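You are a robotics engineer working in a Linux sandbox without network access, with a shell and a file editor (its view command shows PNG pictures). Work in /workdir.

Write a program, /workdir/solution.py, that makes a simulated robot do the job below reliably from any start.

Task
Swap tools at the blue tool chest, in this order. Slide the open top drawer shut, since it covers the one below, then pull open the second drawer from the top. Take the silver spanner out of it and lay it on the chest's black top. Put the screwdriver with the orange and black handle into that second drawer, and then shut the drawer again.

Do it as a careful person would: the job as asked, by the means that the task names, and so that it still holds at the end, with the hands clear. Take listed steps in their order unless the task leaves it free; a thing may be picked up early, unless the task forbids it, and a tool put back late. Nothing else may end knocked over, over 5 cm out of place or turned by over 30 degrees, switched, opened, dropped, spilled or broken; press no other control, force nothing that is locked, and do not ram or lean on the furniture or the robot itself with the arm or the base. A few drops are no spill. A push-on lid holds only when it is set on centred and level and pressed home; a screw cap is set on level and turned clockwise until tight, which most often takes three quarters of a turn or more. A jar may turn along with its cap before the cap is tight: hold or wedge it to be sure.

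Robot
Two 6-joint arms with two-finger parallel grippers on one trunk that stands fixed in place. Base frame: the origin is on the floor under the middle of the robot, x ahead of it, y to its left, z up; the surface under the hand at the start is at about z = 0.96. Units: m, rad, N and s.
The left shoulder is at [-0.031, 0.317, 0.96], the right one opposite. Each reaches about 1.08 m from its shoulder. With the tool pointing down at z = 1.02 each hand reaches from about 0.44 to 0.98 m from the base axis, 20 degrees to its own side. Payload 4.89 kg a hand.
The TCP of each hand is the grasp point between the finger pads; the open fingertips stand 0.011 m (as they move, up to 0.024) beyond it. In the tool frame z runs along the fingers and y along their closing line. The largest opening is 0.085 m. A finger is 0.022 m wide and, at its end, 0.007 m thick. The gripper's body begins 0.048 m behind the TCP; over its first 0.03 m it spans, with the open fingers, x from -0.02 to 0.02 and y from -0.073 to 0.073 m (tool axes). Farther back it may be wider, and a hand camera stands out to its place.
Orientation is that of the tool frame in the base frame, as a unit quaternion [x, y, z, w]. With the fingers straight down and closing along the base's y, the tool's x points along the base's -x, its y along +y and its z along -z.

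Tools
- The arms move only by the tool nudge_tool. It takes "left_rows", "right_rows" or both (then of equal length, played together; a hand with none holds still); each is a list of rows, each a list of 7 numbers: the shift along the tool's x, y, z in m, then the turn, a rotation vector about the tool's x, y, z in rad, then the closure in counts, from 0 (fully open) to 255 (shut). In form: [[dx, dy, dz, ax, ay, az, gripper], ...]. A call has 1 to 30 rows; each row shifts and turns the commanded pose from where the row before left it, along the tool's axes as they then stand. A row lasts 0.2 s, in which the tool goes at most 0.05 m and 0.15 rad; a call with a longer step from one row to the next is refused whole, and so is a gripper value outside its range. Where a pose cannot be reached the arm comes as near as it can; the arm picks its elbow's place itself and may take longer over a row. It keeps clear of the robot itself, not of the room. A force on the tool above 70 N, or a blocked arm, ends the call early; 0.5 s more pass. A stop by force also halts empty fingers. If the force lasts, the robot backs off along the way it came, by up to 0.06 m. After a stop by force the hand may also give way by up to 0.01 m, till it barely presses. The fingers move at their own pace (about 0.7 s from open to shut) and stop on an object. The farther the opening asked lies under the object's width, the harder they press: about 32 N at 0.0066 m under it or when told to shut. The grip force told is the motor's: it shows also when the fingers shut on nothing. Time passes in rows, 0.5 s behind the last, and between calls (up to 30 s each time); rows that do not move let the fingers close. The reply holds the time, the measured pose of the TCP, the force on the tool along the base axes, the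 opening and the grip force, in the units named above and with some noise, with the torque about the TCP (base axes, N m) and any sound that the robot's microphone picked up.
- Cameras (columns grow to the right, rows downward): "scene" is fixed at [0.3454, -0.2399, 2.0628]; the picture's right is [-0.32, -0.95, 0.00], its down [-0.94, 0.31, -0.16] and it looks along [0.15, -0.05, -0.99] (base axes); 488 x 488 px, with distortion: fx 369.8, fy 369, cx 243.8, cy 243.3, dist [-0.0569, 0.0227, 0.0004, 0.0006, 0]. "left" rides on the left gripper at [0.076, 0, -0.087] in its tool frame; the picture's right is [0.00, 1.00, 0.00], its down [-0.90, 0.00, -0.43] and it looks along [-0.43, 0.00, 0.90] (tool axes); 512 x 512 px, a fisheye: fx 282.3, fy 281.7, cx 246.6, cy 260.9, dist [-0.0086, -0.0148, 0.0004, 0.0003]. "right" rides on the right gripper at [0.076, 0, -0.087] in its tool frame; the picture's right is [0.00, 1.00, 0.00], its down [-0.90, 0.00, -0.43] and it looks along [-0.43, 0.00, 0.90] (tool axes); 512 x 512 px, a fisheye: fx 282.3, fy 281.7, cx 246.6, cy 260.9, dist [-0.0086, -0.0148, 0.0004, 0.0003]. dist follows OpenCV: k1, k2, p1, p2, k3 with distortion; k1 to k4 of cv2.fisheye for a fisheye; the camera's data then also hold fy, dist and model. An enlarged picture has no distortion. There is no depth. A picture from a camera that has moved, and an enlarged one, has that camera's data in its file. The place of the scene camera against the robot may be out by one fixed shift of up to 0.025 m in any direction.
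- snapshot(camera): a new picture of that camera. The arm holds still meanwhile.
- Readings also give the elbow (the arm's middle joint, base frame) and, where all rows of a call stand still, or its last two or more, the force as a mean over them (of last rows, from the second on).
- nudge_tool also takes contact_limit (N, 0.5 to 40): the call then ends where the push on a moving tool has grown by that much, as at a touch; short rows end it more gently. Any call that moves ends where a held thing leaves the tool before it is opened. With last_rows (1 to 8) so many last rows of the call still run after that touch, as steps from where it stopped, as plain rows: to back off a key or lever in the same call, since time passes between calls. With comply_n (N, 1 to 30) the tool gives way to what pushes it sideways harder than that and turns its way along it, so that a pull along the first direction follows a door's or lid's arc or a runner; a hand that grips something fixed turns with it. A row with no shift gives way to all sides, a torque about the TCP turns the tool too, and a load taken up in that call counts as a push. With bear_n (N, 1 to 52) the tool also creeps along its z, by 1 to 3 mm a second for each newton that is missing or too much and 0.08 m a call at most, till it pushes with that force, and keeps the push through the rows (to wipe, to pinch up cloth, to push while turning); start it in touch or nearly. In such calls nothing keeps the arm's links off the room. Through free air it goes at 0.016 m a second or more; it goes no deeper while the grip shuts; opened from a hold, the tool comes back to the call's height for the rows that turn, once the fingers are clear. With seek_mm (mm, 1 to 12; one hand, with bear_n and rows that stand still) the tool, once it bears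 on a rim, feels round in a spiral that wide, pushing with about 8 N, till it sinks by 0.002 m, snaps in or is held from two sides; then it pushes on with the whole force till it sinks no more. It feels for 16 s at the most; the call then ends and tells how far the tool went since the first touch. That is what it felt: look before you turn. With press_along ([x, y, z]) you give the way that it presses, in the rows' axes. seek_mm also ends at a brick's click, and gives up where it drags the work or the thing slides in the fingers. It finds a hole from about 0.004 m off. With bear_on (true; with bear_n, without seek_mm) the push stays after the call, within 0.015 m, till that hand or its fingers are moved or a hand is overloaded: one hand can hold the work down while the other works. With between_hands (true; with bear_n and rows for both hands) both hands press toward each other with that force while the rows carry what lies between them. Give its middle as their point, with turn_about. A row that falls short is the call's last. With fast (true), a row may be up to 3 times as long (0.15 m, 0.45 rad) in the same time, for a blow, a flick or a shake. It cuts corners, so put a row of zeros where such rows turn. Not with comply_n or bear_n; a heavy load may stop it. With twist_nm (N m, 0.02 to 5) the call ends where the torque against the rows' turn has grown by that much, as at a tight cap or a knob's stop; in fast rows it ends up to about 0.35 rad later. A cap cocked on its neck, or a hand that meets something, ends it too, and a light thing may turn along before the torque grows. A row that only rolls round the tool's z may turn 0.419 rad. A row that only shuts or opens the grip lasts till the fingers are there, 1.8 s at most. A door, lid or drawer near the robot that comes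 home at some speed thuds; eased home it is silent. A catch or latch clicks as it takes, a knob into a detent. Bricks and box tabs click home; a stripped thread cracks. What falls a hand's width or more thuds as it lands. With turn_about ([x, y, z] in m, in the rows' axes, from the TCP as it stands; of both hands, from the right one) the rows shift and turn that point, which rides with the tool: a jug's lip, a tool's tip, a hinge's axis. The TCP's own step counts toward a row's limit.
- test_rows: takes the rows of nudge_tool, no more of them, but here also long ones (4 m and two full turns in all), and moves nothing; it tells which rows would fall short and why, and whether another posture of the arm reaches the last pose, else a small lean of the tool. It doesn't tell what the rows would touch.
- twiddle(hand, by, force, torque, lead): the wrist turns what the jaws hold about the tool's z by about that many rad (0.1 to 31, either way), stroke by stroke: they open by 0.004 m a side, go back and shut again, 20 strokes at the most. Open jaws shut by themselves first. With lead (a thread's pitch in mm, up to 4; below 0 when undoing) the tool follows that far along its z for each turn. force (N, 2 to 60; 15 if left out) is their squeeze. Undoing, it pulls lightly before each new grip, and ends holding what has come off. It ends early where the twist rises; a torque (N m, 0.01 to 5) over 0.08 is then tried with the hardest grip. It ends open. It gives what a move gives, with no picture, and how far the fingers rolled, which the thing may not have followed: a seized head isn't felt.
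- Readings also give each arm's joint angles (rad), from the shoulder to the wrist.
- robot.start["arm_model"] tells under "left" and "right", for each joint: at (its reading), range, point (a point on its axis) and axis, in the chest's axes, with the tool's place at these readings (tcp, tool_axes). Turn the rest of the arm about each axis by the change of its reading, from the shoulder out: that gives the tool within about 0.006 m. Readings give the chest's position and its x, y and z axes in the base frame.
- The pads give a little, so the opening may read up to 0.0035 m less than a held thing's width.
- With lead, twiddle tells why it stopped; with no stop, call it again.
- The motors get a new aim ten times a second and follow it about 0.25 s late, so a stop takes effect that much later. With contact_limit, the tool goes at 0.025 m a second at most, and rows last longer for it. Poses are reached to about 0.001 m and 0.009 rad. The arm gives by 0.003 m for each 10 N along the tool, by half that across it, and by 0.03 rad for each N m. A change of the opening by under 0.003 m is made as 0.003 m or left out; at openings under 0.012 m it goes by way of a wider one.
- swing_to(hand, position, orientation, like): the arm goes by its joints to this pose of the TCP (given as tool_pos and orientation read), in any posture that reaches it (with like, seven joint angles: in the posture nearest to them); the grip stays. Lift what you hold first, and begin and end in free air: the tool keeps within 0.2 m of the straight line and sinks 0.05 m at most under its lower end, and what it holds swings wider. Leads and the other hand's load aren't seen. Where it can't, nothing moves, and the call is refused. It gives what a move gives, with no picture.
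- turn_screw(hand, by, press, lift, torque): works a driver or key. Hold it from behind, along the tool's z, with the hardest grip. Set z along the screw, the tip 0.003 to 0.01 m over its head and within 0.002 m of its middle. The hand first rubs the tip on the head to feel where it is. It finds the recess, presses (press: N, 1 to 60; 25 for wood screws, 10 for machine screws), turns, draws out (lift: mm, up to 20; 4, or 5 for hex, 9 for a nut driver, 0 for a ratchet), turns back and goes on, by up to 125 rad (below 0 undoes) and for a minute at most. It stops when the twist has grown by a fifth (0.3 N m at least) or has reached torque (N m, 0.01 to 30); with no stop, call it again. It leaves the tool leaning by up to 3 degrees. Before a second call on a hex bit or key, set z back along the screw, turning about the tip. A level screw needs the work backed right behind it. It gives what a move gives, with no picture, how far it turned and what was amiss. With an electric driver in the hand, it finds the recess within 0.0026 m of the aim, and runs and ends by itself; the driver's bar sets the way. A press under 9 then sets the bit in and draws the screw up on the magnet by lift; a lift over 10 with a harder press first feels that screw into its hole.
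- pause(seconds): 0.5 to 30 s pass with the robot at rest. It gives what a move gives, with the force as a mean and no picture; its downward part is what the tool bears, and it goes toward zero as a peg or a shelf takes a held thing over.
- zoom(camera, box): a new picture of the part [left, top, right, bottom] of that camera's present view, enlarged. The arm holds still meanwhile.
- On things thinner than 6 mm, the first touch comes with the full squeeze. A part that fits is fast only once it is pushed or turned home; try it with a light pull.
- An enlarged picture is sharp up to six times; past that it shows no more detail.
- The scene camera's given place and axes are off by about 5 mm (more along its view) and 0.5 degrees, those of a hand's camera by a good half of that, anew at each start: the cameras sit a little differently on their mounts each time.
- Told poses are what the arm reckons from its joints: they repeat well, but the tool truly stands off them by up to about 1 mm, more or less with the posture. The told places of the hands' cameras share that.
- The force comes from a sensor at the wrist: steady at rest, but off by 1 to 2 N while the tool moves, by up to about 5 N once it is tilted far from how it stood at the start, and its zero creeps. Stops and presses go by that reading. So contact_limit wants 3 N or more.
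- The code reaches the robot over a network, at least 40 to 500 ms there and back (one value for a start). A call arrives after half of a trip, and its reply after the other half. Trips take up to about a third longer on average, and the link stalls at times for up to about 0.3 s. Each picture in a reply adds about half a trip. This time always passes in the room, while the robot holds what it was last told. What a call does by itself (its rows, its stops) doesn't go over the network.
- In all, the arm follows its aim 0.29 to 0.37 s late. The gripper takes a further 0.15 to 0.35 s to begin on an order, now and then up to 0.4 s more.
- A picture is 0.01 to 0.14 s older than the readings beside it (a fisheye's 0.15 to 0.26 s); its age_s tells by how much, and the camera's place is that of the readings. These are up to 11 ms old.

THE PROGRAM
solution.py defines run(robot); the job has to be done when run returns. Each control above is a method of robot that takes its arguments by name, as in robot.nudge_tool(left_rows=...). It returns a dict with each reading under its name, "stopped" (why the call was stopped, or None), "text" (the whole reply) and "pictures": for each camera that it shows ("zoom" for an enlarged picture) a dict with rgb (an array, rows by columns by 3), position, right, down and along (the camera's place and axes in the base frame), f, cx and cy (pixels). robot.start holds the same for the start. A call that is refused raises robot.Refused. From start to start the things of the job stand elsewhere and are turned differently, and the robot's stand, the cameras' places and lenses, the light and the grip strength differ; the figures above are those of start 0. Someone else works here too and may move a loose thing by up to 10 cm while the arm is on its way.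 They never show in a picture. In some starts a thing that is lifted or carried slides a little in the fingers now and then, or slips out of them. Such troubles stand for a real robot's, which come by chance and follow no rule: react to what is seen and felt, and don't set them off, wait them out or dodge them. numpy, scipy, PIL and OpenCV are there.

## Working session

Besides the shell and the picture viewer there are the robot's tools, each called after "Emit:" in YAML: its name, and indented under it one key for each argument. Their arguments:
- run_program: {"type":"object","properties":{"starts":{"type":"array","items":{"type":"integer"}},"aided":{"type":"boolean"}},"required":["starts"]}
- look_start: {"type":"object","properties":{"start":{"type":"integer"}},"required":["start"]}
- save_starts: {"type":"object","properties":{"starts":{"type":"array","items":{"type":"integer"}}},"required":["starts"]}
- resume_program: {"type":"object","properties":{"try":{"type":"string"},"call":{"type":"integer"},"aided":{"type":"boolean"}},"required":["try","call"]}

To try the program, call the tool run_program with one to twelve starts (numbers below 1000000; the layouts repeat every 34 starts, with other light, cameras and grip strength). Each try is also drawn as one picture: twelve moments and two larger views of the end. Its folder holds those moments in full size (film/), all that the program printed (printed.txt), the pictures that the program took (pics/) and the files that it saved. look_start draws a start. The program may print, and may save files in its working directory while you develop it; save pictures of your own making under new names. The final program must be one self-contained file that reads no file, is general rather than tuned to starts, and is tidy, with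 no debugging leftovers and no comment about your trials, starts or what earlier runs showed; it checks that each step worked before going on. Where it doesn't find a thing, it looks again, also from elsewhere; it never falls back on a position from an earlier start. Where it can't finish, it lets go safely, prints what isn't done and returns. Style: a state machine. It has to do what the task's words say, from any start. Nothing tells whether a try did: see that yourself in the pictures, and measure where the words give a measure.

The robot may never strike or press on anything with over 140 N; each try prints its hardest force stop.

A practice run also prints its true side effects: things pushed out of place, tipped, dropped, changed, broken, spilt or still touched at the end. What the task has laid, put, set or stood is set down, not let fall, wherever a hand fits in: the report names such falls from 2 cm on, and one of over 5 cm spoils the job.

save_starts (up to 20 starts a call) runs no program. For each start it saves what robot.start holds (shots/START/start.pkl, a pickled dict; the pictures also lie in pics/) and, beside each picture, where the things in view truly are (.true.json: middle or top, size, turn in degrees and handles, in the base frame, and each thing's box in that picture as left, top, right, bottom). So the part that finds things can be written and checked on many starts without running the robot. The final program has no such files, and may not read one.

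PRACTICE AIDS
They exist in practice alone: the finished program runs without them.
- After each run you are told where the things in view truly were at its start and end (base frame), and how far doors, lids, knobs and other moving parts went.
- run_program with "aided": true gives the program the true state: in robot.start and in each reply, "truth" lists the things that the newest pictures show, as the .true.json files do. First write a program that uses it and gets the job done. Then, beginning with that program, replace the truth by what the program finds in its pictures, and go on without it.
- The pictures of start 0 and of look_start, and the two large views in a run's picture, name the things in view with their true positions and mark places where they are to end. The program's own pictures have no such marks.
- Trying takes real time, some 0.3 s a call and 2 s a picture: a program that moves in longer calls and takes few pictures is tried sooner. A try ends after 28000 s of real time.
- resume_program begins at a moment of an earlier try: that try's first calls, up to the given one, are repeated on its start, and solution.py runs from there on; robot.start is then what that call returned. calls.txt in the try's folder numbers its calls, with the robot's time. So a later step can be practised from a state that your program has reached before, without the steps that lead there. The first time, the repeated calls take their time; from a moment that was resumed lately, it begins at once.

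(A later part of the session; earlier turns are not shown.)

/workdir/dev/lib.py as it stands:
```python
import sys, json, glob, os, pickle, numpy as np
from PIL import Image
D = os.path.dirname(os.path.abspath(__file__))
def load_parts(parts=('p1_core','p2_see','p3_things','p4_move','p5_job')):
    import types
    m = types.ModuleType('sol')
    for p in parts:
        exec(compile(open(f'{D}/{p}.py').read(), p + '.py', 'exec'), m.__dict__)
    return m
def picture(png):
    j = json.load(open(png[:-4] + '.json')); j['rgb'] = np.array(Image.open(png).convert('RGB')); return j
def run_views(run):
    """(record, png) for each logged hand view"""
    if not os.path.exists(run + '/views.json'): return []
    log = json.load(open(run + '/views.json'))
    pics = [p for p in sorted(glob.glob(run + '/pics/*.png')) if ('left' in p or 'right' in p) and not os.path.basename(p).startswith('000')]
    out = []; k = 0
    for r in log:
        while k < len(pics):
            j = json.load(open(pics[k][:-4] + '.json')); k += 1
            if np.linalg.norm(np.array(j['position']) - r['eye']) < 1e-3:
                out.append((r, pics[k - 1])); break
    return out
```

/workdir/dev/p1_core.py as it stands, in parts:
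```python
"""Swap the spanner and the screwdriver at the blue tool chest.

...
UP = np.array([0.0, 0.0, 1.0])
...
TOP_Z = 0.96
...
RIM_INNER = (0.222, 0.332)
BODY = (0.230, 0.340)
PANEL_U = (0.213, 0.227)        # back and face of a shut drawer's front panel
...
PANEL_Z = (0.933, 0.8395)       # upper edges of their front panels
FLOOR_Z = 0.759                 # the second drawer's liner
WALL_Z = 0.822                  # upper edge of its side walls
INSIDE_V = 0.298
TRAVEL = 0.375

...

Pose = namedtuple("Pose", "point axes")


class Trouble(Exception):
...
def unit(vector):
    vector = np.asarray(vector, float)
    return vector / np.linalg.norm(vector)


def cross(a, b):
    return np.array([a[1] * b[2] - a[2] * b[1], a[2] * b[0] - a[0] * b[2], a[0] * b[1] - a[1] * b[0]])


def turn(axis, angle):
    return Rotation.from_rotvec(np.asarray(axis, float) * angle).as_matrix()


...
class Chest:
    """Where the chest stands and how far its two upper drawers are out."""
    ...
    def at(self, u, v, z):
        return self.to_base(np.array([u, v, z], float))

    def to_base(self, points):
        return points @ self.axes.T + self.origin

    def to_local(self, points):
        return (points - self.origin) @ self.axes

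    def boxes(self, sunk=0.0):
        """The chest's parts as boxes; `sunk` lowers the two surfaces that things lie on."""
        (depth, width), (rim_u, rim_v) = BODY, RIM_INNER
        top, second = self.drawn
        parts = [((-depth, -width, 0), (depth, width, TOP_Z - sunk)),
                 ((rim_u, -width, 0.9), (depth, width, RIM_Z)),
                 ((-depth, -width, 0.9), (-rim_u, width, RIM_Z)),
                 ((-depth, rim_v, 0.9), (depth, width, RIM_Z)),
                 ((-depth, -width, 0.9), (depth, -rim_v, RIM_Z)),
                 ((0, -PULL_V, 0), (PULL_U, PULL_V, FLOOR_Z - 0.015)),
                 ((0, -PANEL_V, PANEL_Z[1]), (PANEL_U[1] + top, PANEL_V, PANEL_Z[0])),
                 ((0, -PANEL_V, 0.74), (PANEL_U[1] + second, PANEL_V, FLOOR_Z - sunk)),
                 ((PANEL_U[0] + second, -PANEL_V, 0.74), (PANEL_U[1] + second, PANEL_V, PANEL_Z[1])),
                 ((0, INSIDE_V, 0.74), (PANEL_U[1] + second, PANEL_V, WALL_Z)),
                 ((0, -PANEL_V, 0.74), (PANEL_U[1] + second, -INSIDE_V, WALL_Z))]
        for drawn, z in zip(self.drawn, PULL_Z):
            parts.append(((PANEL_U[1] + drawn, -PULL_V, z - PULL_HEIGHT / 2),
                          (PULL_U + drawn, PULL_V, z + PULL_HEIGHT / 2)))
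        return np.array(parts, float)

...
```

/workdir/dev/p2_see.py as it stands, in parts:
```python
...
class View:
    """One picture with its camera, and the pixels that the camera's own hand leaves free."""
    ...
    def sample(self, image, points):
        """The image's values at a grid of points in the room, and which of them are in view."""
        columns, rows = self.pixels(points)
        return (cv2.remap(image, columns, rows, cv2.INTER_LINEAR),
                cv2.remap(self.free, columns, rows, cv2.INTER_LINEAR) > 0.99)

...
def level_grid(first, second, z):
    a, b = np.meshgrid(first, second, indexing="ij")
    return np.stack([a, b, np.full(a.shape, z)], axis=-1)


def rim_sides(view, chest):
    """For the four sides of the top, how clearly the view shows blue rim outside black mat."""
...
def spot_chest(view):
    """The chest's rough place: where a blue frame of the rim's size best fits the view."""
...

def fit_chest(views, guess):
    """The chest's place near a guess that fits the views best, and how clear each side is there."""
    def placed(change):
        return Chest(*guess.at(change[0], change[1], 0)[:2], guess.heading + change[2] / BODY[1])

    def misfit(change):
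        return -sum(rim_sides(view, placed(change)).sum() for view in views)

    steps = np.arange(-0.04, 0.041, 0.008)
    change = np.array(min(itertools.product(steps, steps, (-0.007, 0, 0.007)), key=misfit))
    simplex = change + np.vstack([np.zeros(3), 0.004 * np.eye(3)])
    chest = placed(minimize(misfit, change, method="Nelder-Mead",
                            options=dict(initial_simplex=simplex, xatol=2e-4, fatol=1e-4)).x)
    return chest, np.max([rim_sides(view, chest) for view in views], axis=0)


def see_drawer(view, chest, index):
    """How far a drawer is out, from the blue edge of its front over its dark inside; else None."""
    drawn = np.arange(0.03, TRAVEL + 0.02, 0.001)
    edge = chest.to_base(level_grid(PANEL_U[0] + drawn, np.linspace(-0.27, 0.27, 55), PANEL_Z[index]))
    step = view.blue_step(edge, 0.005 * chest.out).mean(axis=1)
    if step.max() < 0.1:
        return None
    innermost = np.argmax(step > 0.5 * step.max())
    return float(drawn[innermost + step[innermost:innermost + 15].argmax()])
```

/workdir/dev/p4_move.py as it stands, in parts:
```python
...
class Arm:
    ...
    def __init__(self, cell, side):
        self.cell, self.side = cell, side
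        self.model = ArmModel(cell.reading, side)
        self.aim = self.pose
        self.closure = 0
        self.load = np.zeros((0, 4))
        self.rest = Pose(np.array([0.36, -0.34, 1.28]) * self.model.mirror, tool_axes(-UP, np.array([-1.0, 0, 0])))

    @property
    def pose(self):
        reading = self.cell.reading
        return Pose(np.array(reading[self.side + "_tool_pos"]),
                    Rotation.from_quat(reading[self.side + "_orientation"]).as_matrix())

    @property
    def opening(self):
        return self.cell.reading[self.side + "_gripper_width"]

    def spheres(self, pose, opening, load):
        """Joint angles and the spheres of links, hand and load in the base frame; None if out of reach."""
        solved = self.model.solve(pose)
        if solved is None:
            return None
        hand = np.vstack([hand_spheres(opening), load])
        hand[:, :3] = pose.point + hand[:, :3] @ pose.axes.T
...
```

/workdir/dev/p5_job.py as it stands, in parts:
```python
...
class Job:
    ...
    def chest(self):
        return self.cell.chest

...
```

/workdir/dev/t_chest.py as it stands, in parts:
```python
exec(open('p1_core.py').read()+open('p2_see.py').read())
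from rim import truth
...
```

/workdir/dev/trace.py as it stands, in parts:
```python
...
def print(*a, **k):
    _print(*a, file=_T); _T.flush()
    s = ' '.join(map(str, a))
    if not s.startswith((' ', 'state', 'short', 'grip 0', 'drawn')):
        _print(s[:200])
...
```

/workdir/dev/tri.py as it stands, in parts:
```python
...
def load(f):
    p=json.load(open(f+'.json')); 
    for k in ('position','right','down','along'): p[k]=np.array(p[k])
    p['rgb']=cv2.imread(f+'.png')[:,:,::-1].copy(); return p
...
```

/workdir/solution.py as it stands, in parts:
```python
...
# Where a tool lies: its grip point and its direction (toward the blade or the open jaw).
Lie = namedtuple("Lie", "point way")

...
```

View /tmp/cros.png

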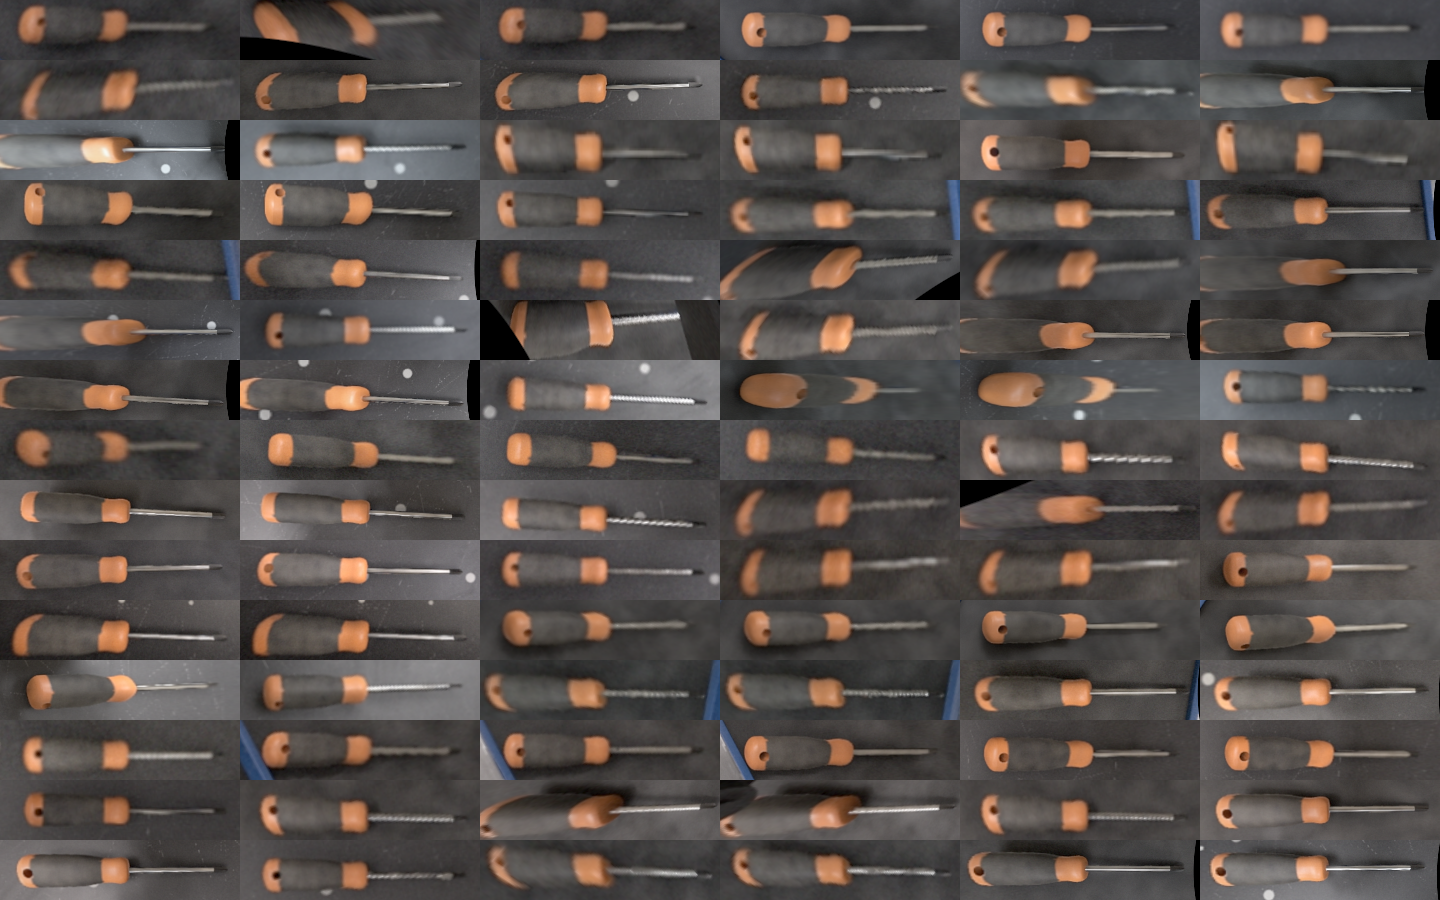

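```bash
cd /workdir; cat > dev/p3_things.py <<'EOF'


# ---------------------------------------------------------------- the two tools

# A tool: circles (distance ahead of the grip point, radius) that cover it, the height of its
# axis, its width at the grip, and the rolls and shifts with which it may be taken.
Thing = namedtuple("Thing", "name outline height width rolls shifts")
SPANNER = Thing("spanner", ((-0.076, 0.013), (-0.04, 0.008), (0, 0.008), (0.04, 0.008), (0.072, 0.015)),
                0.003, 0.0136, (0,), (0, -0.02, 0.02, -0.04, 0.04))
SCREWDRIVER = Thing("screwdriver", ((-0.04, 0.017), (-0.01, 0.017), (0.015, 0.016), (0.037, 0.014),
                                    (0.075, 0.005), (0.11, 0.005), (0.14, 0.005)),
                    0.0155, 0.033, (0, -8, 8, -15, 15, -22, 22, -29, 29), (0, -0.02, 0.015))

# Where a tool lies: its grip point and its direction (toward the blade or the open jaw).
Lie = namedtuple("Lie", "point way")
CELL = 0.002


def thing_spheres(thing, lie):
    return np.array([[*(lie.point + along * lie.way), radius] for along, radius in thing.outline])


class Plan:
    """A view redrawn as a map of the level at some height over one of the chest's two surfaces."""

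    def __init__(self, view, chest, surface, height):
        self.chest, self.low, self.z = chest, np.array(surface.low), surface.z
        grid = level_grid(*(np.arange(a, b, CELL) for a, b in zip(surface.low, surface.high)), surface.z + height)
        self.rgb, self.seen = view.sample(view.rgb, chest.to_base(grid))
        eye = chest.to_local(view.eye)
        rays = grid - eye + 1e-9
        for low, high in chest.boxes():
            if high[2] > surface.z + height:
                ends = (low - 0.003 - eye) / rays, (high + 0.003 - eye) / rays
                enters, leaves = np.minimum(*ends).max(axis=2), np.maximum(*ends).min(axis=2)
                self.seen &= (enters > leaves) | (enters > 1) | (leaves < 0)
        self.seen &= np.hypot(rays[..., 0], rays[..., 1]) < -3 * rays[..., 2]

    def contrast(self):
        """The logarithm of the brightness against that of the surroundings; zero where unseen."""
        weight = self.seen.astype(np.float32)
        light = np.log(self.rgb.mean(axis=2) + 8)
        spread = cv2.GaussianBlur(light * weight, (0, 0), 8) / (cv2.GaussianBlur(weight, (0, 0), 8) + 1e-6)
        ground = cv2.medianBlur(np.clip(45 * np.where(self.seen, light, spread), 0, 255).astype(np.uint8), 27)
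        return (light - (ground + 0.5) / 45).astype(np.float32) * weight

    def lie(self, thing, cell, angle):
        return Lie(self.chest.at(*(self.low + CELL * np.asarray(cell)), self.z + thing.height),
                   self.chest.axes @ (math.cos(angle), math.sin(angle), 0))

    def under(self, thing, lie):
        """The cells on and around a tool."""
        mask = np.zeros(self.seen.shape, np.uint8)
        spheres = thing_spheres(thing, lie)
        cells = (self.chest.to_local(spheres[:, :3])[:, :2] - self.low) / CELL
        cv2.polylines(mask, [np.round(cells[:, ::-1]).astype(np.int32)], False, 1, round(0.05 / CELL))
        return mask > 0


def see_screwdriver(view, chest, surface):
    """The screwdriver's lie, from its orange collar with the shaft before and the cap behind it."""
    plan = Plan(view, chest, surface, SCREWDRIVER.height)
    red, green, blue = cv2.split(plan.rgb)
    orange = plan.seen & (red > 1.3 * green + 4) & (red > 1.7 * blue + 6) & (red < 3 * green)
    _, _, stats, centres = cv2.connectedComponentsWithStats(cv2.morphologyEx(
        orange.astype(np.uint8), cv2.MORPH_CLOSE, np.ones((5, 5))))
    patches = [centre[::-1] for centre, area in zip(centres[1:], stats[1:, 4] * CELL ** 2) if 5e-5 < area < 3e-3]
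    contrast = np.clip(plan.contrast(), -0.1, 0.4) * ~orange

    def shaft(collar, angle):
        along, across = np.meshgrid(np.arange(0.025, 0.09, CELL), (-0.008, 0, 0.008))
        cells = collar + np.stack([along, across], axis=-1) @ turn(UP, angle)[:2, :2].T / CELL
        left, middle, right = cv2.remap(contrast, *cv2.split(cells[..., ::-1].astype(np.float32)), cv2.INTER_LINEAR)
        return np.mean(middle - np.maximum(left, right))

    found = []
    for collar, cap in itertools.permutations(patches, 2):
        if 0.06 < CELL * np.linalg.norm(collar - cap) < 0.12:
            angle = math.atan2(*(collar - cap)[::-1])
            found.append((max(shaft(collar, angle + off) for off in np.arange(-0.2, 0.21, 0.025)), angle, *collar))
    if not found:
        return None
    _, angle, *collar = max(found)
    lie = plan.lie(SCREWDRIVER, collar, angle)
    return Lie(lie.point - 0.036 * lie.way, lie.way)


def spanner_pattern(angle):
    """Weights that are positive on a spanner at this angle and negative around it."""
    steps = np.arange(-52, 53) * CELL
    along, across, _ = np.moveaxis(level_grid(steps, steps, 0) @ turn(UP, angle), -1, 0)
    ring, jaw = np.hypot(along + 0.077, across), np.hypot(along - 0.072, across)
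    outside = np.min([np.maximum(abs(across) - 0.0068, abs(along) - 0.072), ring - 0.011, jaw - 0.0145], axis=0)
    holes = np.minimum(ring - 0.005, np.hypot(along - 0.076, across) - 0.006)
    steel = np.clip(0.5 - outside / CELL, 0, 1) * np.clip(0.5 + holes / CELL, 0, 1)
    around = np.clip(outside / CELL - 0.5, 0, 1) * np.clip((0.011 - outside) / CELL, 0, 1)
    return (steel / steel.sum() - around / around.sum()).astype(np.float32)


def see_spanner(views, chest, surface, screwdriver):
    """The spanner's best lie and its score: where its outline differs most from the dark ground."""
    plans = [Plan(view, chest, surface, 0.005) for view in views]
    shine = np.max([np.clip((plan.contrast() - 0.03) / 0.2, 0, 1) for plan in plans], axis=0)
    if screwdriver:
        shine *= ~plans[0].under(SCREWDRIVER, screwdriver)

    def fit(angle):
        scores = cv2.filter2D(shine, -1, spanner_pattern(angle), borderType=cv2.BORDER_CONSTANT)
        _, score, _, (column, row) = cv2.minMaxLoc(scores)
        return score, angle, row, column

    _, angle, *_ = max(map(fit, np.radians(np.arange(0, 180, 4))))
    score, angle, *cell = max(fit(angle + math.radians(flip + off)) for flip in (0, 180) for off in range(-3, 4))
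    return plans[0].lie(SPANNER, cell, angle), score
EOF
python3 - <<'EOF'
s=open('/workdir/dev/p1_core.py').read()
s=s.replace('''Pose = namedtuple("Pose", "point axes")
''','''Pose = namedtuple("Pose", "point axes")
Surface = namedtuple("Surface", "z low high")   # its height and two corners (u, v)
''')
s=s.replace('''    def boxes(self, sunk=0.0):''','''    @property
    def top(self):
        return Surface(TOP_Z, (-RIM_INNER[0], -RIM_INNER[1]), RIM_INNER)

    @property
    def liner(self):
        return Surface(FLOOR_Z, (INSIDE_U + self.drawn[1], -INSIDE_V), (PANEL_U[0] + self.drawn[1], INSIDE_V))

    def boxes(self, sunk=0.0):''')
s=s.replace('''INSIDE_V = 0.298
''','''INSIDE_U = -0.196               # its back wall when it is shut
INSIDE_V = 0.298
''')
s=s.replace('''        parts = [((-depth, -width, 0), (depth, width, TOP_Z - sunk)),
''','''        parts = [((-depth, -width, PANEL_Z[1]), (depth, width, TOP_Z - sunk)),
                 ((-depth, -width, 0), (depth, width, FLOOR_Z - 0.015)),
                 ((-depth, -width, 0), (depth, -INSIDE_V, PANEL_Z[1])),
                 ((-depth, INSIDE_V, 0), (depth, width, PANEL_Z[1])),
                 ((-depth, -width, 0), (INSIDE_U + second, width, PANEL_Z[1])),
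''')
open('/workdir/dev/p1_core.py','w').write(s)
EOF
cat > dev/t_things.py <<'EOF'
from lib import *
import time
from multiprocessing import Pool
S=load_parts(('p1_core','p2_see','p3_things'))
def one(run):
    out=[]; seen=set()
    for r,p in run_views(run):
        key=tuple(np.round(r['eye'],2))+(str(r['truth'].get('spanner')),str(r['truth'].get('cross screwdriver')))
        if r['held'] or key in seen or not r['chest']: continue
        seen.add(key)
        c=S.Chest(*r['chest'][:3]); c.drawn=r['chest'][3:]
        if c.drawn[1]<0.1: continue
        v=S.View(picture(p),S.Pose(np.array(r['point']),np.array(r['axes'])),min(r['opening'],0.085))
        for sn,surf in (('top',c.top),('liner',c.liner)):
            t0=time.time()
            sd=S.see_screwdriver(v,c,surf); sp,score=S.see_spanner([v],c,surf,sd); dt=time.time()-t0
            pl=S.Plan(v,c,surf,0.01)
            for thing,name,lie,sc in ((S.SCREWDRIVER,'cross screwdriver',sd,1.0*(sd is not None)),(S.SPANNER,'spanner',sp,score)):
                t=r['truth'].get(name); rec=dict(png=p,surf=sn,name=name,score=float(sc),vis=0,dt=dt,err=None)
                if t and abs(t['centre'][2]-surf.z)<0.03:
                    way=S.turn(S.UP,np.radians(t['yaw']))[:,0]; pt=np.array(t['handles'][0])+(0.009*way if thing is S.SCREWDRIVER else 0)
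                    ends=[-0.08,0.08] if thing is S.SPANNER else [-0.05,0.045]
                    cells=((c.to_local(pt+np.outer(np.linspace(*ends,20),way))[:,:2]-pl.low)/S.CELL).round().astype(int)
                    cells=np.clip(cells,0,np.array(pl.seen.shape)-1)
                    rec['vis']=float(pl.seen[cells[:,0],cells[:,1]].mean()); rec['dist']=float(np.linalg.norm(pt-v.eye))
                    if lie is not None:
                        d=lie.point-pt; a=np.degrees(np.arctan2(S.cross(way,lie.way)[2],way@lie.way))
                        if thing is S.SPANNER: a=(a+90)%180-90
                        rec['err']=[round(float(d@way)*1000),round(float(S.cross(way,d)[2])*1000),round(a)]
                out.append(rec)
    return out
if __name__=='__main__':
    runs=[r for r in sorted(glob.glob('/workdir/runs/0*')) if r.split('/')[-1]>=(sys.argv[1] if len(sys.argv)>1 else '008')]
    R=sum(Pool(2).map(one,runs,1),[]); json.dump(R,open('/tmp/things.json','w'))
    print('dt',np.mean([r['dt'] for r in R]))
    for name in ('cross screwdriver','spanner'):
        Q=[r for r in R if r['name']==name]
        good=lambda r: r['err'] and abs(r['err'][0])<20 and abs(r['err'][1])<9 and abs(r['err'][2])<9
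        G=[r for r in Q if good(r)]; E=np.abs([r['err'] for r in G])
        print(name,len(Q),'good',len(G),'err p50/p95/max',np.percentile(E,[50,95,100],axis=0).round(1).tolist())
        print(' lowest good',[(round(r['score'],2),r['vis']) for r in sorted(G,key=lambda r:r['score'])[:14]])
        B=sorted([r for r in Q if not good(r) and r['score']>0],key=lambda r:-r['score'])
        for r in B[:12]: print('  bad',r['png'][14:],r['surf'],round(r['score'],2),r['vis'],r['err'])
        for r in [r for r in Q if not good(r) and r['vis']>0.85][:25]: print('  missed',r['png'][14:],r['surf'],round(r['score'],2),r['vis'],r['err'],round(r['dist'],2))
EOF
cd dev; time OMP_NUM_THREADS=1 python3 t_things.py
```

```text
dt 0.3032952087266105
cross screwdriver 420 good 101 err p50/p95/max [[2.0, 2.0, 1.0], [8.0, 6.0, 6.0], [10.0, 8.0, 7.0]]
 lowest good [(1.0, 1.0), (1.0, 1.0), (1.0, 1.0), (1.0, 1.0), (1.0, 1.0), (1.0, 1.0), (1.0, 1.0), (1.0, 1.0), (1.0, 1.0), (1.0, 1.0), (1.0, 1.0), (1.0, 1.0), (1.0, 1.0), (1.0, 1.0)]
  bad 008_start1/pics/063_right.png top 1.0 0.55 [0, -15, 7]
  bad 009_start4/pics/063_right.png top 1.0 1.0 [5, -9, 3]
  bad 009_start4/pics/070_right.png top 1.0 1.0 [-6, -4, 175]
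  bad 009_start6/pics/065_right.png top 1.0 0.55 [-5, 14, -167]
  bad 009_start6/pics/087_right.png top 1.0 1.0 [9, 0, -180]
  bad 009_start6/pics/106_right.png liner 1.0 1.0 [22, -1, 1]
  bad 010_start10/pics/118_left.png liner 1.0 0 None
  bad 010_start12/pics/068_right.png top 1.0 1.0 [-5, -1, -177]
  bad 010_start19/pics/071_left.png top 1.0 1.0 [1, 7, -10]
  missed 009_start15/pics/095_right.png top 0.0 1.0 None 0.18
  missed 009_start15/pics/114_right.png liner 0.0 1.0 None 0.18
  missed 009_start2/pics/066_right.png top 0.0 1.0 None 0.25
  missed 009_start33/pics/077_right.png top 0.0 1.0 None 0.2
  missed 009_start33/pics/097_right.png liner 0.0 1.0 None 0.2
  missed 009_start4/pics/063_right.png top 1.0 1.0 [5, -9, 3] 0.27
  missed 009_start4/pics/070_right.png top 1.0 1.0 [-6, -4, 175] 0.28
  missed 009_start6/pics/087_right.png top 1.0 1.0 [9, 0, -180] 0.18
  missed 009_start6/pics/106_right.png liner 1.0 1.0 [22, -1, 1] 0.19
  missed 010_start12/pics/068_right.png top 1.0 1.0 [-5, -1, -177] 0.25
  missed 010_start19/pics/071_left.png top 1.0 1.0 [1, 7, -10] 0.31
  missed 010_start8/pics/082_right.png top 0.0 1.0 None 0.3
spanner 420 good 107 err p50/p95/max [[3.0, 2.0, 1.0], [8.0, 6.0, 2.0], [19.0, 7.0, 3.0]]
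 lowest good [(0.3, 0.85), (0.4, 1.0), (0.4, 0.75), (0.45, 1.0), (0.49, 0.45), (0.52, 1.0), (0.53, 0.55), (0.56, 1.0), (0.65, 0.8), (0.65, 1.0), (0.65, 0.7), (0.72, 0.75), (0.73, 1.0), (0.74, 1.0)]
  bad 010_start9/pics/061_left.png top 0.65 0 None
  bad 010_start18/pics/065_right.png top 0.64 0 None
  bad 010_start16/pics/067_left.png liner 0.61 0 None
  bad 010_start5/pics/089_left.png top 0.56 0.7 [-26, 1, -1]
  bad 010_start12/pics/090_right.png liner 0.55 0 None
  bad 010_start7/pics/098_left.png liner 0.54 0 None
  bad 009_start15/pics/095_right.png top 0.52 0 None
  bad 010_start5/pics/066_right.png top 0.52 0 None
  bad 009_start33/pics/090_right.png liner 0.51 0 None
  bad 009_start15/pics/114_right.png liner 0.49 0 None
  bad 010_start19/pics/093_left.png liner 0.48 0 None
  bad 009_start3/pics/062_right.png top 0.48 0 None
  missed 010_start12/pics/049_right.png liner 0.37 1.0 [93, 246, -42] 0.2
  missed 010_start8/pics/050_right.png liner 0.29 1.0 [5, -168, 60] 0.23
real	1m19.314s
user	2m32.092s
sys	0m2.215s
```

```bash
cd /workdir; cat > dev/v_things.py <<'EOF'
from lib import *
import cv2
S=load_parts(('p1_core','p2_see','p3_things'))
tiles=[]
for a in sys.argv[1:]:
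    png,sn=a.split(':'); run='/workdir/runs/'+png.split('/')[0]
    for r,p in run_views(run):
        if p.endswith(png.split('/')[-1]+'.png'): break
    c=S.Chest(*r['chest'][:3]); c.drawn=r['chest'][3:]
    v=S.View(picture(p),S.Pose(np.array(r['point']),np.array(r['axes'])),min(r['opening'],0.085))
    surf=getattr(c,sn); pl=S.Plan(v,c,surf,0.005)
    sd=S.see_screwdriver(v,c,surf); sp,score=S.see_spanner([v],c,surf,sd)
    im=(255*(pl.rgb/255)**0.6).astype(np.uint8); im[~pl.seen]=im[~pl.seen]//2+np.array([0,50,0],np.uint8)
    for th,l,col in ((S.SPANNER,sp,(255,0,0)),(S.SCREWDRIVER,sd,(0,255,255))):
        if l is not None:
            ce=((c.to_local(S.thing_spheres(th,l)[:,:3])[:,:2]-pl.low)/S.CELL).round().astype(int)
            for k in (0,-1): cv2.circle(im,tuple(map(int,ce[k,::-1])),9 if k else 5,col,1)
    t=np.zeros((225,335,3),np.uint8); t[:im.shape[0],:im.shape[1]]=im
    cv2.putText(t,'%s %.2f'%(a[4:],score),(2,220),0,0.4,(255,255,0)); tiles.append(t)
while len(tiles)%4: tiles.append(tiles[0]*0)
Image.fromarray(np.vstack([np.hstack(tiles[i:i+4]) for i in range(0,len(tiles),4)])).save('/tmp/s.png')
EOF
cd dev; python3 v_things.py 010_start9/061_left:top 010_start18/065_right:top 010_start16/067_left:liner 010_start5/089_left:top 010_start12/090_right:liner 010_start7/098_left:liner 009_start15/095_right:top 010_start5/066_right:top 009_start33/090_right:liner 010_start12/049_right:liner 010_start8/050_right:liner 010_start10/118_left:liner 009_start4/070_right:top 009_start6/087_right:top 009_start2/066_right:top 010_start8/082_right:top
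```

```text
(no output)
```

View /tmp/s.png

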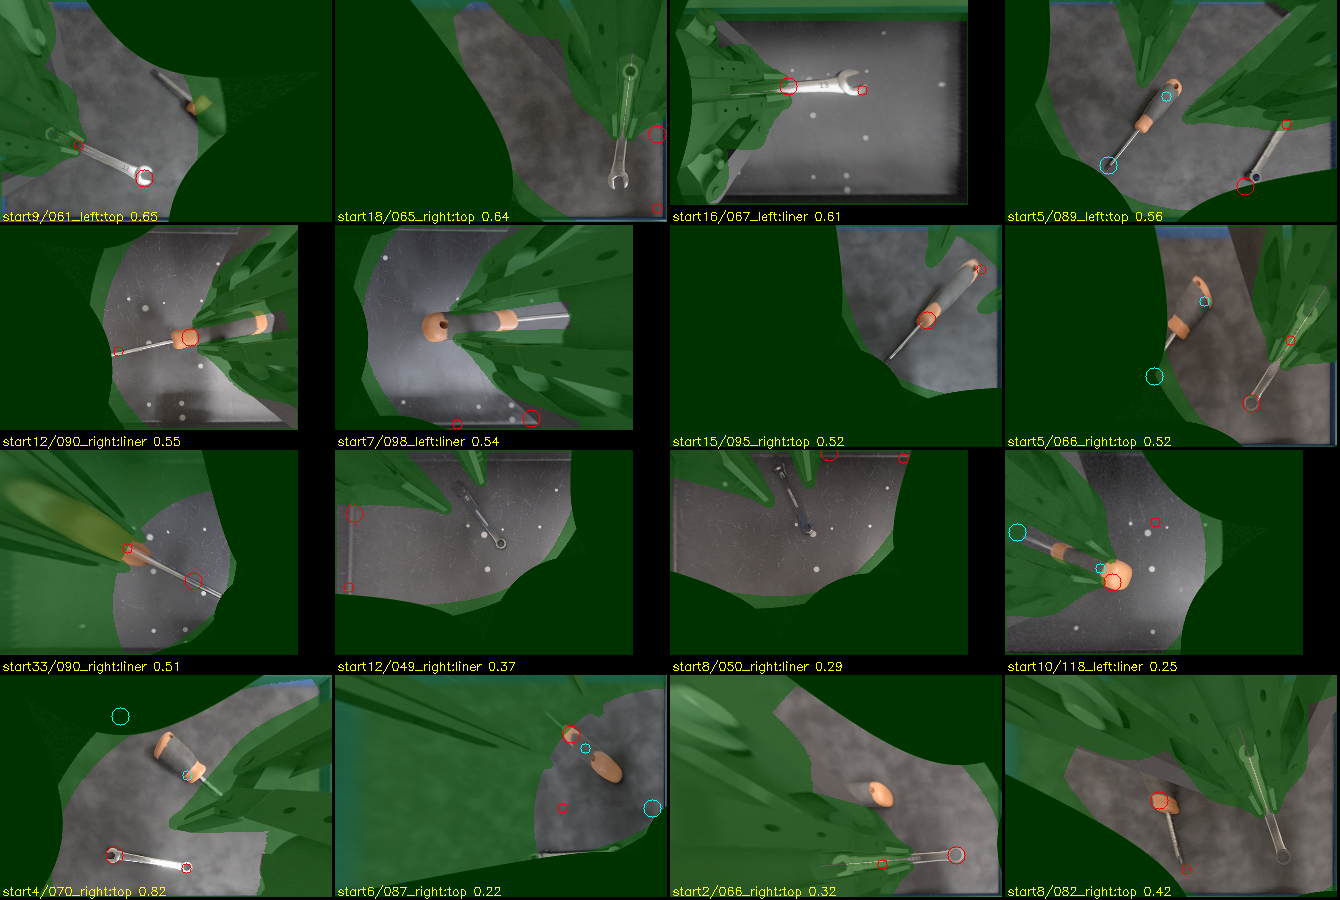

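```bash
cd /workdir/dev; python3 - <<'EOF'
from lib import *
S=load_parts(('p1_core','p2_see','p3_things'))
for run in sorted(glob.glob('/workdir/runs/0*')):
    if run.split('/')[-1]<'008': continue
    V=run_views(run); s=int(run.split('start')[1])
    t=[x for x in json.load(open(glob.glob(f'/workdir/shots/{s%34}/pics/*scene.true.json')[0])) if x['name']=='tool chest top'] if 0 else None
    r=V[1][0]; T=[x['truth'].get('tool chest top') for x,_ in V]; T=[x for x in T if x][0]
    c=S.Chest(*r['chest'][:3]); ctr=np.array(T.get('top',T.get('centre')))
    e=-c.to_local(ctr)[:2]*1000; dh=(np.degrees(c.heading)-(T['yaw']-90)+90)%180-90
    # refit with the survey view only, and with later overhead views
    views=[S.View(picture(p),S.Pose(np.array(x['point']),np.array(x['axes'])),min(x['opening'],0.085)) for x,p in V if x['opening']>0.08 and x['point'][2]>1.2]
    out=[]
    for vs in (views[:1],views[1:2],views[:2]):
        if not vs: continue
        c2,sides=S.fit_chest(vs,c); out.append(((-c2.to_local(ctr)[:2]*1000).round().tolist(), round((np.degrees(c2.heading)-(T['yaw']-90)+90)%180-90,1), sides.round(2).tolist() if len(out)==0 else ''))
    print(s,e.round(1),round(dh,2),out)
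EOF
```

```text
1 [2.6 6.9] 0.02 [([-3.0, 8.0], np.float64(0.1), [0.3100000023841858, 0.10999999940395355, 0.28999999165534973, 0.27000001072883606]), ([-3.0, 7.0], np.float64(0.1), ''), ([-3.0, 8.0], np.float64(0.1), '')]
0 [ 2.8 -4.8] -0.19 [([-5.0, -4.0], np.float64(-0.1), [0.3199999928474426, 0.15000000596046448, 0.33000001311302185, 0.3199999928474426]), ([-5.0, -4.0], np.float64(-0.1), '')]
11 [1.5 4.2] -0.36 [([-2.0, 4.0], np.float64(-0.3), [0.3100000023841858, 0.029999999329447746, 0.27000001072883606, -0.009999999776482582]), ([-3.0, 4.0], np.float64(-0.3), ''), ([-2.0, 4.0], np.float64(-0.3), '')]
15 [3.  3.9] 0.07 [([-3.0, 4.0], np.float64(0.0), [0.3100000023841858, 0.10000000149011612, 0.3199999928474426, 0.25999999046325684]), ([-3.0, 4.0], np.float64(-0.0), ''), ([-3.0, 4.0], np.float64(-0.0), '')]
2 [2.9 5.8] -0.18 [([1.0, 5.0], np.float64(-0.3), [0.3400000035762787, 0.15000000596046448, 0.3799999952316284, 0.3400000035762787]), ([1.0, 5.0], np.float64(-0.3), ''), ([0.0, 5.0], np.float64(-0.3), '')]
3 [3.2 4.9] 0.12 [([-2.0, 6.0], np.float64(0.2), [0.30000001192092896, 0.10000000149011612, 0.25999999046325684, 0.2199999988079071]), ([-2.0, 6.0], np.float64(0.2), ''), ([-2.0, 6.0], np.float64(0.2), '')]
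33 [2.5 1.8] 0.08 [([1.0, 2.0], np.float64(0.1), [0.30000001192092896, 0.07000000029802322, 0.30000001192092896, 0.17000000178813934]), ([-0.0, 3.0], np.float64(0.2), ''), ([0.0, 3.0], np.float64(0.2), '')]
4 [2.6 5.2] 0.16 [([-2.0, 7.0], np.float64(0.5), [0.3199999928474426, 0.05999999865889549, 0.3400000035762787, 0.23000000417232513]), ([-4.0, 8.0], np.float64(0.5), ''), ([-3.0, 7.0], np.float64(0.4), '')]
6 [ 2.4 -0.9] 0.36 [([4.0, -1.0], np.float64(0.5), [0.3100000023841858, 0.10999999940395355, 0.3499999940395355, 0.30000001192092896]), ([4.0, 0.0], np.float64(0.3), ''), ([4.0, -1.0], np.float64(0.4), '')]
10 [2.9 1.1] -0.24 [([-0.0, 3.0], np.float64(0.3), [0.30000001192092896, 0.029999999329447746, 0.15000000596046448, 0.009999999776482582]), ([-1.0, 10.0], np.float64(0.3), ''), ([-1.0, 2.0], np.float64(0.2), '')]
12 [ 2.7 -3.2] -0.02 [([11.0, 11.0], np.float64(-1.5), [0.15000000596046448, 0.05000000074505806, -0.17000000178813934, 0.3100000023841858]), ([2.0, -4.0], np.float64(0.1), ''), ([3.0, -4.0], np.float64(0.1), '')]
13 [2.5 0.2] -0.02 [([-1.0, -1.0], np.float64(-0.1), [0.3100000023841858, 0.07999999821186066, 0.25, 0.14000000059604645]), ([-2.0, -0.0], np.float64(-0.1), ''), ([-2.0, -0.0], np.float64(-0.1), '')]
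14 [2.5 5.3] -0.28 [([1.0, 5.0], np.float64(-0.2), [0.3100000023841858, 0.10999999940395355, 0.28999999165534973, 0.30000001192092896]), ([1.0, 5.0], np.float64(-0.1), ''), ([1.0, 5.0], np.float64(-0.2), '')]
16 [ 2.7 12.6] -0.57 [([1.0, 13.0], np.float64(-0.1), [0.30000001192092896, 0.009999999776482582, -0.20000000298023224, 0.3400000035762787]), ([-0.0, 12.0], np.float64(-0.0), ''), ([0.0, 12.0], np.float64(-0.0), '')]
17 [2.7 5.8] -0.04 [([-6.0, 6.0], np.float64(-0.0), [0.3100000023841858, 0.14000000059604645, 0.33000001311302185, 0.33000001311302185]), ([-7.0, 6.0], np.float64(0.0), ''), ([-7.0, 6.0], np.float64(-0.1), '')]
18 [3.6 2.8] -0.18 [([-0.0, 3.0], np.float64(-0.1), [0.33000001311302185, 0.14000000059604645, 0.3499999940395355, 0.3199999928474426]), ([-1.0, 3.0], np.float64(-0.1), ''), ([-1.0, 3.0], np.float64(-0.1), '')]
19 [2.6 3. ] -0.08 [([6.0, 2.0], np.float64(-0.2), [0.3199999928474426, 0.07000000029802322, 0.3199999928474426, 0.25]), ([5.0, 2.0], np.float64(-0.1), ''), ([5.0, 2.0], np.float64(-0.1), '')]
5 [2.4 1.3] 0.13 [([-2.0, 2.0], np.float64(0.1), [0.33000001311302185, 0.14000000059604645, 0.36000001430511475, 0.3199999928474426]), ([-2.0, 2.0], np.float64(0.1), ''), ([-2.0, 2.0], np.float64(0.1), '')]
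7 [2.6 0. ] 0.24 [([4.0, -1.0], np.float64(0.3), [0.3100000023841858, 0.05999999865889549, 0.27000001072883606, 0.23000000417232513]), ([3.0, 0.0], np.float64(0.3), ''), ([4.0, -0.0], np.float64(0.3), '')]
8 [3.1 3.5] 0.26 [([-0.0, 3.0], np.float64(0.1), [0.33000001311302185, 0.14000000059604645, 0.3400000035762787, 0.30000001192092896]), ([-1.0, 3.0], np.float64(0.1), ''), ([-1.0, 3.0], np.float64(0.1), '')]
9 [3.2 2.8] 0.34 [([-1.0, 1.0], np.float64(0.1), [0.28999999165534973, 0.05999999865889549, 0.20000000298023224, 0.029999999329447746]), ([-2.0, -0.0], np.float64(-0.2), ''), ([-2.0, 0.0], np.float64(-0.1), '')]
```

```bash
cd /workdir/dev; python3 - <<'EOF'
s=open('p2_see.py').read()
a=s.index('def fit_chest'); b=s.index('def see_drawer')
s=s[:a]+'''def fit_chest(view, guess):
    """The chest's place near a guess that fits the view best, and how clear each side is there.

    The height is fitted too, and then dropped: it takes up the camera's error along its view.
    """
    sight = unit(guess.at(0, 0, TOP_Z) - view.eye)

    def placed(change, depth=0.0):
        chest = Chest(*guess.at(change[0], change[1], 0)[:2], guess.heading + change[2] / BODY[1])
        chest.origin += depth * sight
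        return chest

    def misfit(change):
        return -rim_sides(view, placed(change, change[3])).sum()

    steps = np.arange(-0.04, 0.041, 0.008)
    coarse = sorted(itertools.product(steps, steps, (-0.007, 0, 0.007), (0,)), key=misfit)[0]
    fits = [minimize(misfit, start, method="Nelder-Mead", options=dict(
        initial_simplex=start + np.vstack([np.zeros(4), 0.004 * np.eye(4)]), xatol=3e-4, fatol=1e-3))
        for start in coarse + np.array([(0, side, 0, depth) for side in (-0.006, 0.006) for depth in (-0.01, 0.01)])]
    best = min(fits, key=lambda fit: fit.fun).x
    return placed(best), rim_sides(view, placed(best, best[3]))


'''+s[b:]
open('p2_see.py','w').write(s)
EOF
cat > t_fit.py <<'EOF'
from lib import *
import time
S=load_parts(('p1_core','p2_see','p3_things'))
for run in sorted(glob.glob('/workdir/runs/0*')):
    if run.split('/')[-1]<(sys.argv[1] if len(sys.argv)>1 else '008'): continue
    V=run_views(run); s=int(run.split('start')[1])
    T=[x['truth'].get('tool chest top') for x,_ in V]; T=[x for x in T if x][0]; ctr=np.array(T.get('top',T.get('centre')))
    err=lambda c:'(%3.0f %3.0f %4.1f)'%(*(-c.to_local(ctr)[:2]*1000),(np.degrees(c.heading)-(T['yaw']-90)+90)%180-90)
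    sc=S.View(picture([p for p in sorted(glob.glob(run+'/pics/*scene.png'))][1]))
    t=time.time(); c0,s0=S.fit_chest(sc,S.spot_chest(sc))
    x,p=V[0]; v=S.View(picture(p),S.Pose(np.array(x['point']),np.array(x['axes'])),0.085)
    c1,s1=S.fit_chest(v,c0)
    print(s,err(c0),s0.astype(float).round(2),err(c1),s1.astype(float).round(2),S.see_drawer(sc,c0,0),S.see_drawer(v,c1,0),'%.1f'%(time.time()-t))
EOF
python3 t_fit.py | sed 's/00000000[0-9]*//g'
```

```text
1 (  9 -11  0.1) [0.21 0.25 0.27 0.27] ( -2   8  0.1) [0.31 0.13 0.31 0.3 ] 0.121 0.12 0.5
0 ( -4  20 -0.0) [0.22 0.26 0.26 0.26] ( -5  -4 -0.1) [0.32 0.15 0.33 0.32] 0.121 0.122 0.5
11 (  7  -7 -0.1) [0.22 0.27 0.25 0.28] (  1   7 -0.3) [0.31 0.12 0.34 0.3 ] 0.119 0.117 0.5
15 ( 15   2 -0.5) [0.21 0.25 0.27 0.26] ( -2   5 -0.1) [0.31 0.13 0.33 0.29] 0.12 0.12 0.5
2 ( -3   8  0.2) [0.25 0.31 0.27 0.28] (  0   5 -0.4) [0.33 0.15 0.39 0.34] 0.12 0.122 0.5
3 (  3  20  0.1) [0.22 0.24 0.29 0.26] ( -0   7  0.1) [0.31 0.13 0.3  0.31] 0.121 0.119 0.5
33 (  1  -2  0.2) [0.24 0.25 0.25 0.3 ] (  3   4  0.0) [0.31 0.12 0.35 0.32] 0.119 0.119 0.5
4 ( -8 -13 -0.1) [0.24 0.27 0.28 0.29] ( -0   8  0.4) [0.32 0.13 0.37 0.33] 0.123 0.119 0.5
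6 ( -7   8  0.2) [0.23 0.25 0.32 0.28] (  4  -1  0.4) [0.32 0.13 0.36 0.31] 0.128 0.121 0.5
10 (  5  16 -0.2) [0.22 0.25 0.29 0.26] (  3   5  0.2) [0.31 0.12 0.27 0.3 ] 0.122 0.116 0.5
12 ( 18   6 -0.2) [0.25 0.26 0.27 0.28] ( 10   3 -0.1) [0.32 0.11 0.34 0.3 ] 0.119 0.114 0.5
13 (-16  25 -0.3) [0.24 0.24 0.26 0.28] (  2   1 -0.1) [0.32 0.15 0.33 0.32] 0.124 0.117 0.5
14 (  7  -5 -0.0) [0.3  0.26 0.22 0.35] (  2   5 -0.2) [0.31 0.12 0.29 0.29] 0.121 0.121 0.5
16 ( -3 -10 -0.1) [0.27 0.22 0.27 0.32] (  5   6 -0.0) [0.32 0.15 0.36 0.34] 0.126 0.115 0.5
17 (  1  11 -0.6) [0.24 0.27 0.3  0.28] ( -6   6 -0.1) [0.31 0.14 0.35 0.34] 0.123 0.121 0.5
18 ( 13  -1 -0.1) [0.25 0.29 0.33 0.3 ] ( -0   3 -0.1) [0.33 0.13 0.35 0.32] 0.123 0.122 0.5
19 (-16 -21  0.9) [0.24 0.25 0.29 0.29] (  8   3 -0.2) [0.33 0.15 0.36 0.33] 0.127 0.119 0.5
5 (-12   8  0.1) [0.27 0.27 0.25 0.31] ( -1   2  0.1) [0.33 0.16 0.38 0.35] 0.123 0.12 0.5
7 (-17  -5  0.0) [0.27 0.2  0.27 0.31] (  6   0  0.2) [0.31 0.13 0.34 0.32] 0.121 0.118 0.5
8 (  9 -16  0.3) [0.27 0.33 0.29 0.31] (  0   4  0.0) [0.33 0.16 0.37 0.34] 0.121 0.12 0.5
9 (  6 -30  0.3) [0.22 0.24 0.28 0.28] (  2   4 -0.0) [0.3  0.14 0.29 0.28] 0.122 0.117 0.5
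```

```bash
cd /workdir/dev; python3 - <<'EOF'
s=open('p3_things.py').read()
a=s.index('def spanner_pattern')
s=s[:a]+'''def edge_field(image, faint):
    """The image's edges as two channels that code their direction but not their sense."""
    x, y = np.gradient(cv2.GaussianBlur(image, (0, 0), 0.7))
    return np.array([x * x - y * y, 2 * x * y]) / (x * x + y * y + faint ** 2)


def spanner_patterns(angle):
    """Weights for the brightness, and for the two edge channels, of a spanner at this angle."""
    steps = np.arange(-52, 53) * CELL
    along, across, _ = np.moveaxis(level_grid(steps, steps, 0) @ turn(UP, angle), -1, 0)
    ring, jaw = np.hypot(along + 0.077, across), np.hypot(along - 0.072, across)
    outside = np.min([np.maximum(abs(across) - 0.0068, abs(along) - 0.072), ring - 0.011, jaw - 0.0145], axis=0)
    holes = np.minimum(ring - 0.005, np.hypot(along - 0.076, across) - 0.006)
    steel = np.clip(0.5 - outside / CELL, 0, 1) * np.clip(0.5 + holes / CELL, 0, 1)
    around = np.clip(outside / CELL - 0.5, 0, 1) * np.clip((0.011 - outside) / CELL, 0, 1)
    edges = edge_field(steel, 0.25)
    return np.array([steel / steel.sum() - around / around.sum(), *edges / np.hypot(*edges).sum()], np.float32)


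def see_spanner(view, chest, surface, screwdriver):
    """The spanner's best lie and its score; it may shine or mirror something as dark as the ground."""
    plan = Plan(view, chest, surface, 0.005)
    usable = cv2.erode(plan.seen.astype(np.uint8), np.ones((7, 7)), borderValue=0) > 0
    if screwdriver:
        usable &= ~plan.under(SCREWDRIVER, screwdriver)
    contrast = plan.contrast()
    maps = np.array([np.clip((contrast - 0.03) / 0.2, 0, 1), *edge_field(contrast, FAINT)], np.float32) * usable

    def fit(angle):
        scores = sum(w * cv2.filter2D(image, -1, pattern, borderType=cv2.BORDER_CONSTANT)
                     for w, image, pattern in zip(MIX, maps, spanner_patterns(angle)))
        _, score, _, (column, row) = cv2.minMaxLoc(scores)
        return score, angle, row, column

    _, angle, *_ = max(map(fit, np.radians(np.arange(0, 180, 3))))
    score, angle, *cell = max(fit(angle + math.radians(flip + off)) for flip in (0, 180) for off in (-1.5, 0, 1.5))
    return plan.lie(SPANNER, cell, angle), score


import os
FAINT = float(os.environ.get('FAINT', 0.02)); MIX = eval(os.environ.get('MIX', '(0.3,0.7,0.7)'))
'''
open('p3_things.py','w').write(s)
s=open('t_things.py').read()
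s=s.replace("S.see_spanner([v],","S.see_spanner(v,").replace("if r['held'] or key in seen","if r['held'] or r['opening']<0.04 or key in seen")
s=s.replace("            t0=time.time()\n","            if (sn=='top')!=(r['point'][2]>1.2 or (c.to_local(np.array(r['point']))[0]<0.22 and r['point'][2]>0.96)): continue\n            t0=time.time()\n")
open('t_things.py','w').write(s)
s=open('v_things.py').read().replace("S.see_spanner([v],","S.see_spanner(v,"); open('v_things.py','w').write(s)
EOF
export OMP_NUM_THREADS=1; for m in "(0,1,1)" "(0.3,0.7,0.7)"; do echo "== $m"; MIX=$m python3 t_things.py | sed -n '/^spanner/,$p'; done
```

```text
== (0,1,1)
spanner 171 good 104 err p50/p95/max [[3.0, 2.0, 1.0], [8.8, 6.8, 3.0], [19.0, 8.0, 7.0]]
 lowest good [(0.31, 0.75), (0.32, 0.45), (0.33, 0.75), (0.37, 1.0), (0.42, 0.8), (0.42, 1.0), (0.44, 1.0), (0.5, 1.0), (0.51, 0.7), (0.54, 0.75), (0.56, 1.0), (0.57, 1.0), (0.58, 0.8), (0.63, 1.0)]
  bad 010_start17/pics/080_left.png top 0.64 0.8 [-9, -1, -9]
  bad 010_start16/pics/078_left.png top 0.54 0 None
  bad 010_start16/pics/095_left.png top 0.54 0 None
  bad 009_start15/pics/095_right.png top 0.5 0 None
  bad 009_start33/pics/097_right.png liner 0.47 0 None
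  bad 010_start5/pics/089_left.png top 0.45 0.7 [-1, 14, 1]
  bad 009_start15/pics/114_right.png liner 0.44 0 None
  bad 010_start5/pics/108_left.png liner 0.43 0 None
  bad 010_start7/pics/105_left.png liner 0.4 0 None
  bad 009_start4/pics/079_right.png top 0.36 0.45 [32, -19, -6]
  bad 010_start19/pics/104_left.png liner 0.35 0 None
  bad 010_start12/pics/101_right.png liner 0.35 0 None
  missed 010_start10/pics/041_right.png liner 0.32 1.0 [-294, 44, -49] 0.45
== (0.3,0.7,0.7)
spanner 171 good 107 err p50/p95/max [[3.0, 2.0, 1.0], [9.0, 5.7, 2.0], [19.0, 7.0, 6.0]]
 lowest good [(0.26, 0.85), (0.26, 0.75), (0.28, 1.0), (0.33, 0.75), (0.35, 1.0), (0.36, 1.0), (0.43, 1.0), (0.44, 0.8), (0.44, 0.7), (0.51, 1.0), (0.54, 0.7), (0.56, 1.0), (0.57, 0.75), (0.58, 1.0)]
  bad 009_start33/pics/097_right.png liner 0.44 0 None
  bad 009_start15/pics/095_right.png top 0.44 0 None
  bad 009_start4/pics/079_right.png top 0.39 0.45 [4, -10, 5]
  bad 010_start16/pics/095_left.png top 0.38 0 None
  bad 010_start16/pics/078_left.png top 0.37 0 None
  bad 009_start15/pics/114_right.png liner 0.36 0 None
  bad 010_start5/pics/108_left.png liner 0.33 0 None
  bad 009_start11/pics/100_left.png liner 0.32 0 None
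  bad 010_start7/pics/105_left.png liner 0.31 0 None
  bad 010_start12/pics/097_right.png liner 0.29 0 None
  bad 009_start3/pics/081_left.png top 0.29 0.45 [34, -2, -12]
  bad 010_start16/pics/122_right.png liner 0.28 0.3 [279, -204, 2]
```

```bash
cd /workdir/dev; python3 - <<'EOF'
import json
R=[r for r in json.load(open('/tmp/things.json')) if r['name']=='spanner']
good=lambda r: r['err'] and abs(r['err'][0])<20 and abs(r['err'][1])<9 and abs(r['err'][2])<9
f=lambda r: r['png'][14:].replace('pics/','')[:-4]+':'+r['surf']
G=sorted([r for r in R if good(r)],key=lambda r:r['score'])[:7]; B=sorted([r for r in R if not good(r) and not r['vis']],key=lambda r:-r['score'])[:9]
open('/tmp/args','w').write(' '.join(map(f,G+B)))
EOF
python3 v_things.py $(cat /tmp/args)
```

```text
(no output)
```

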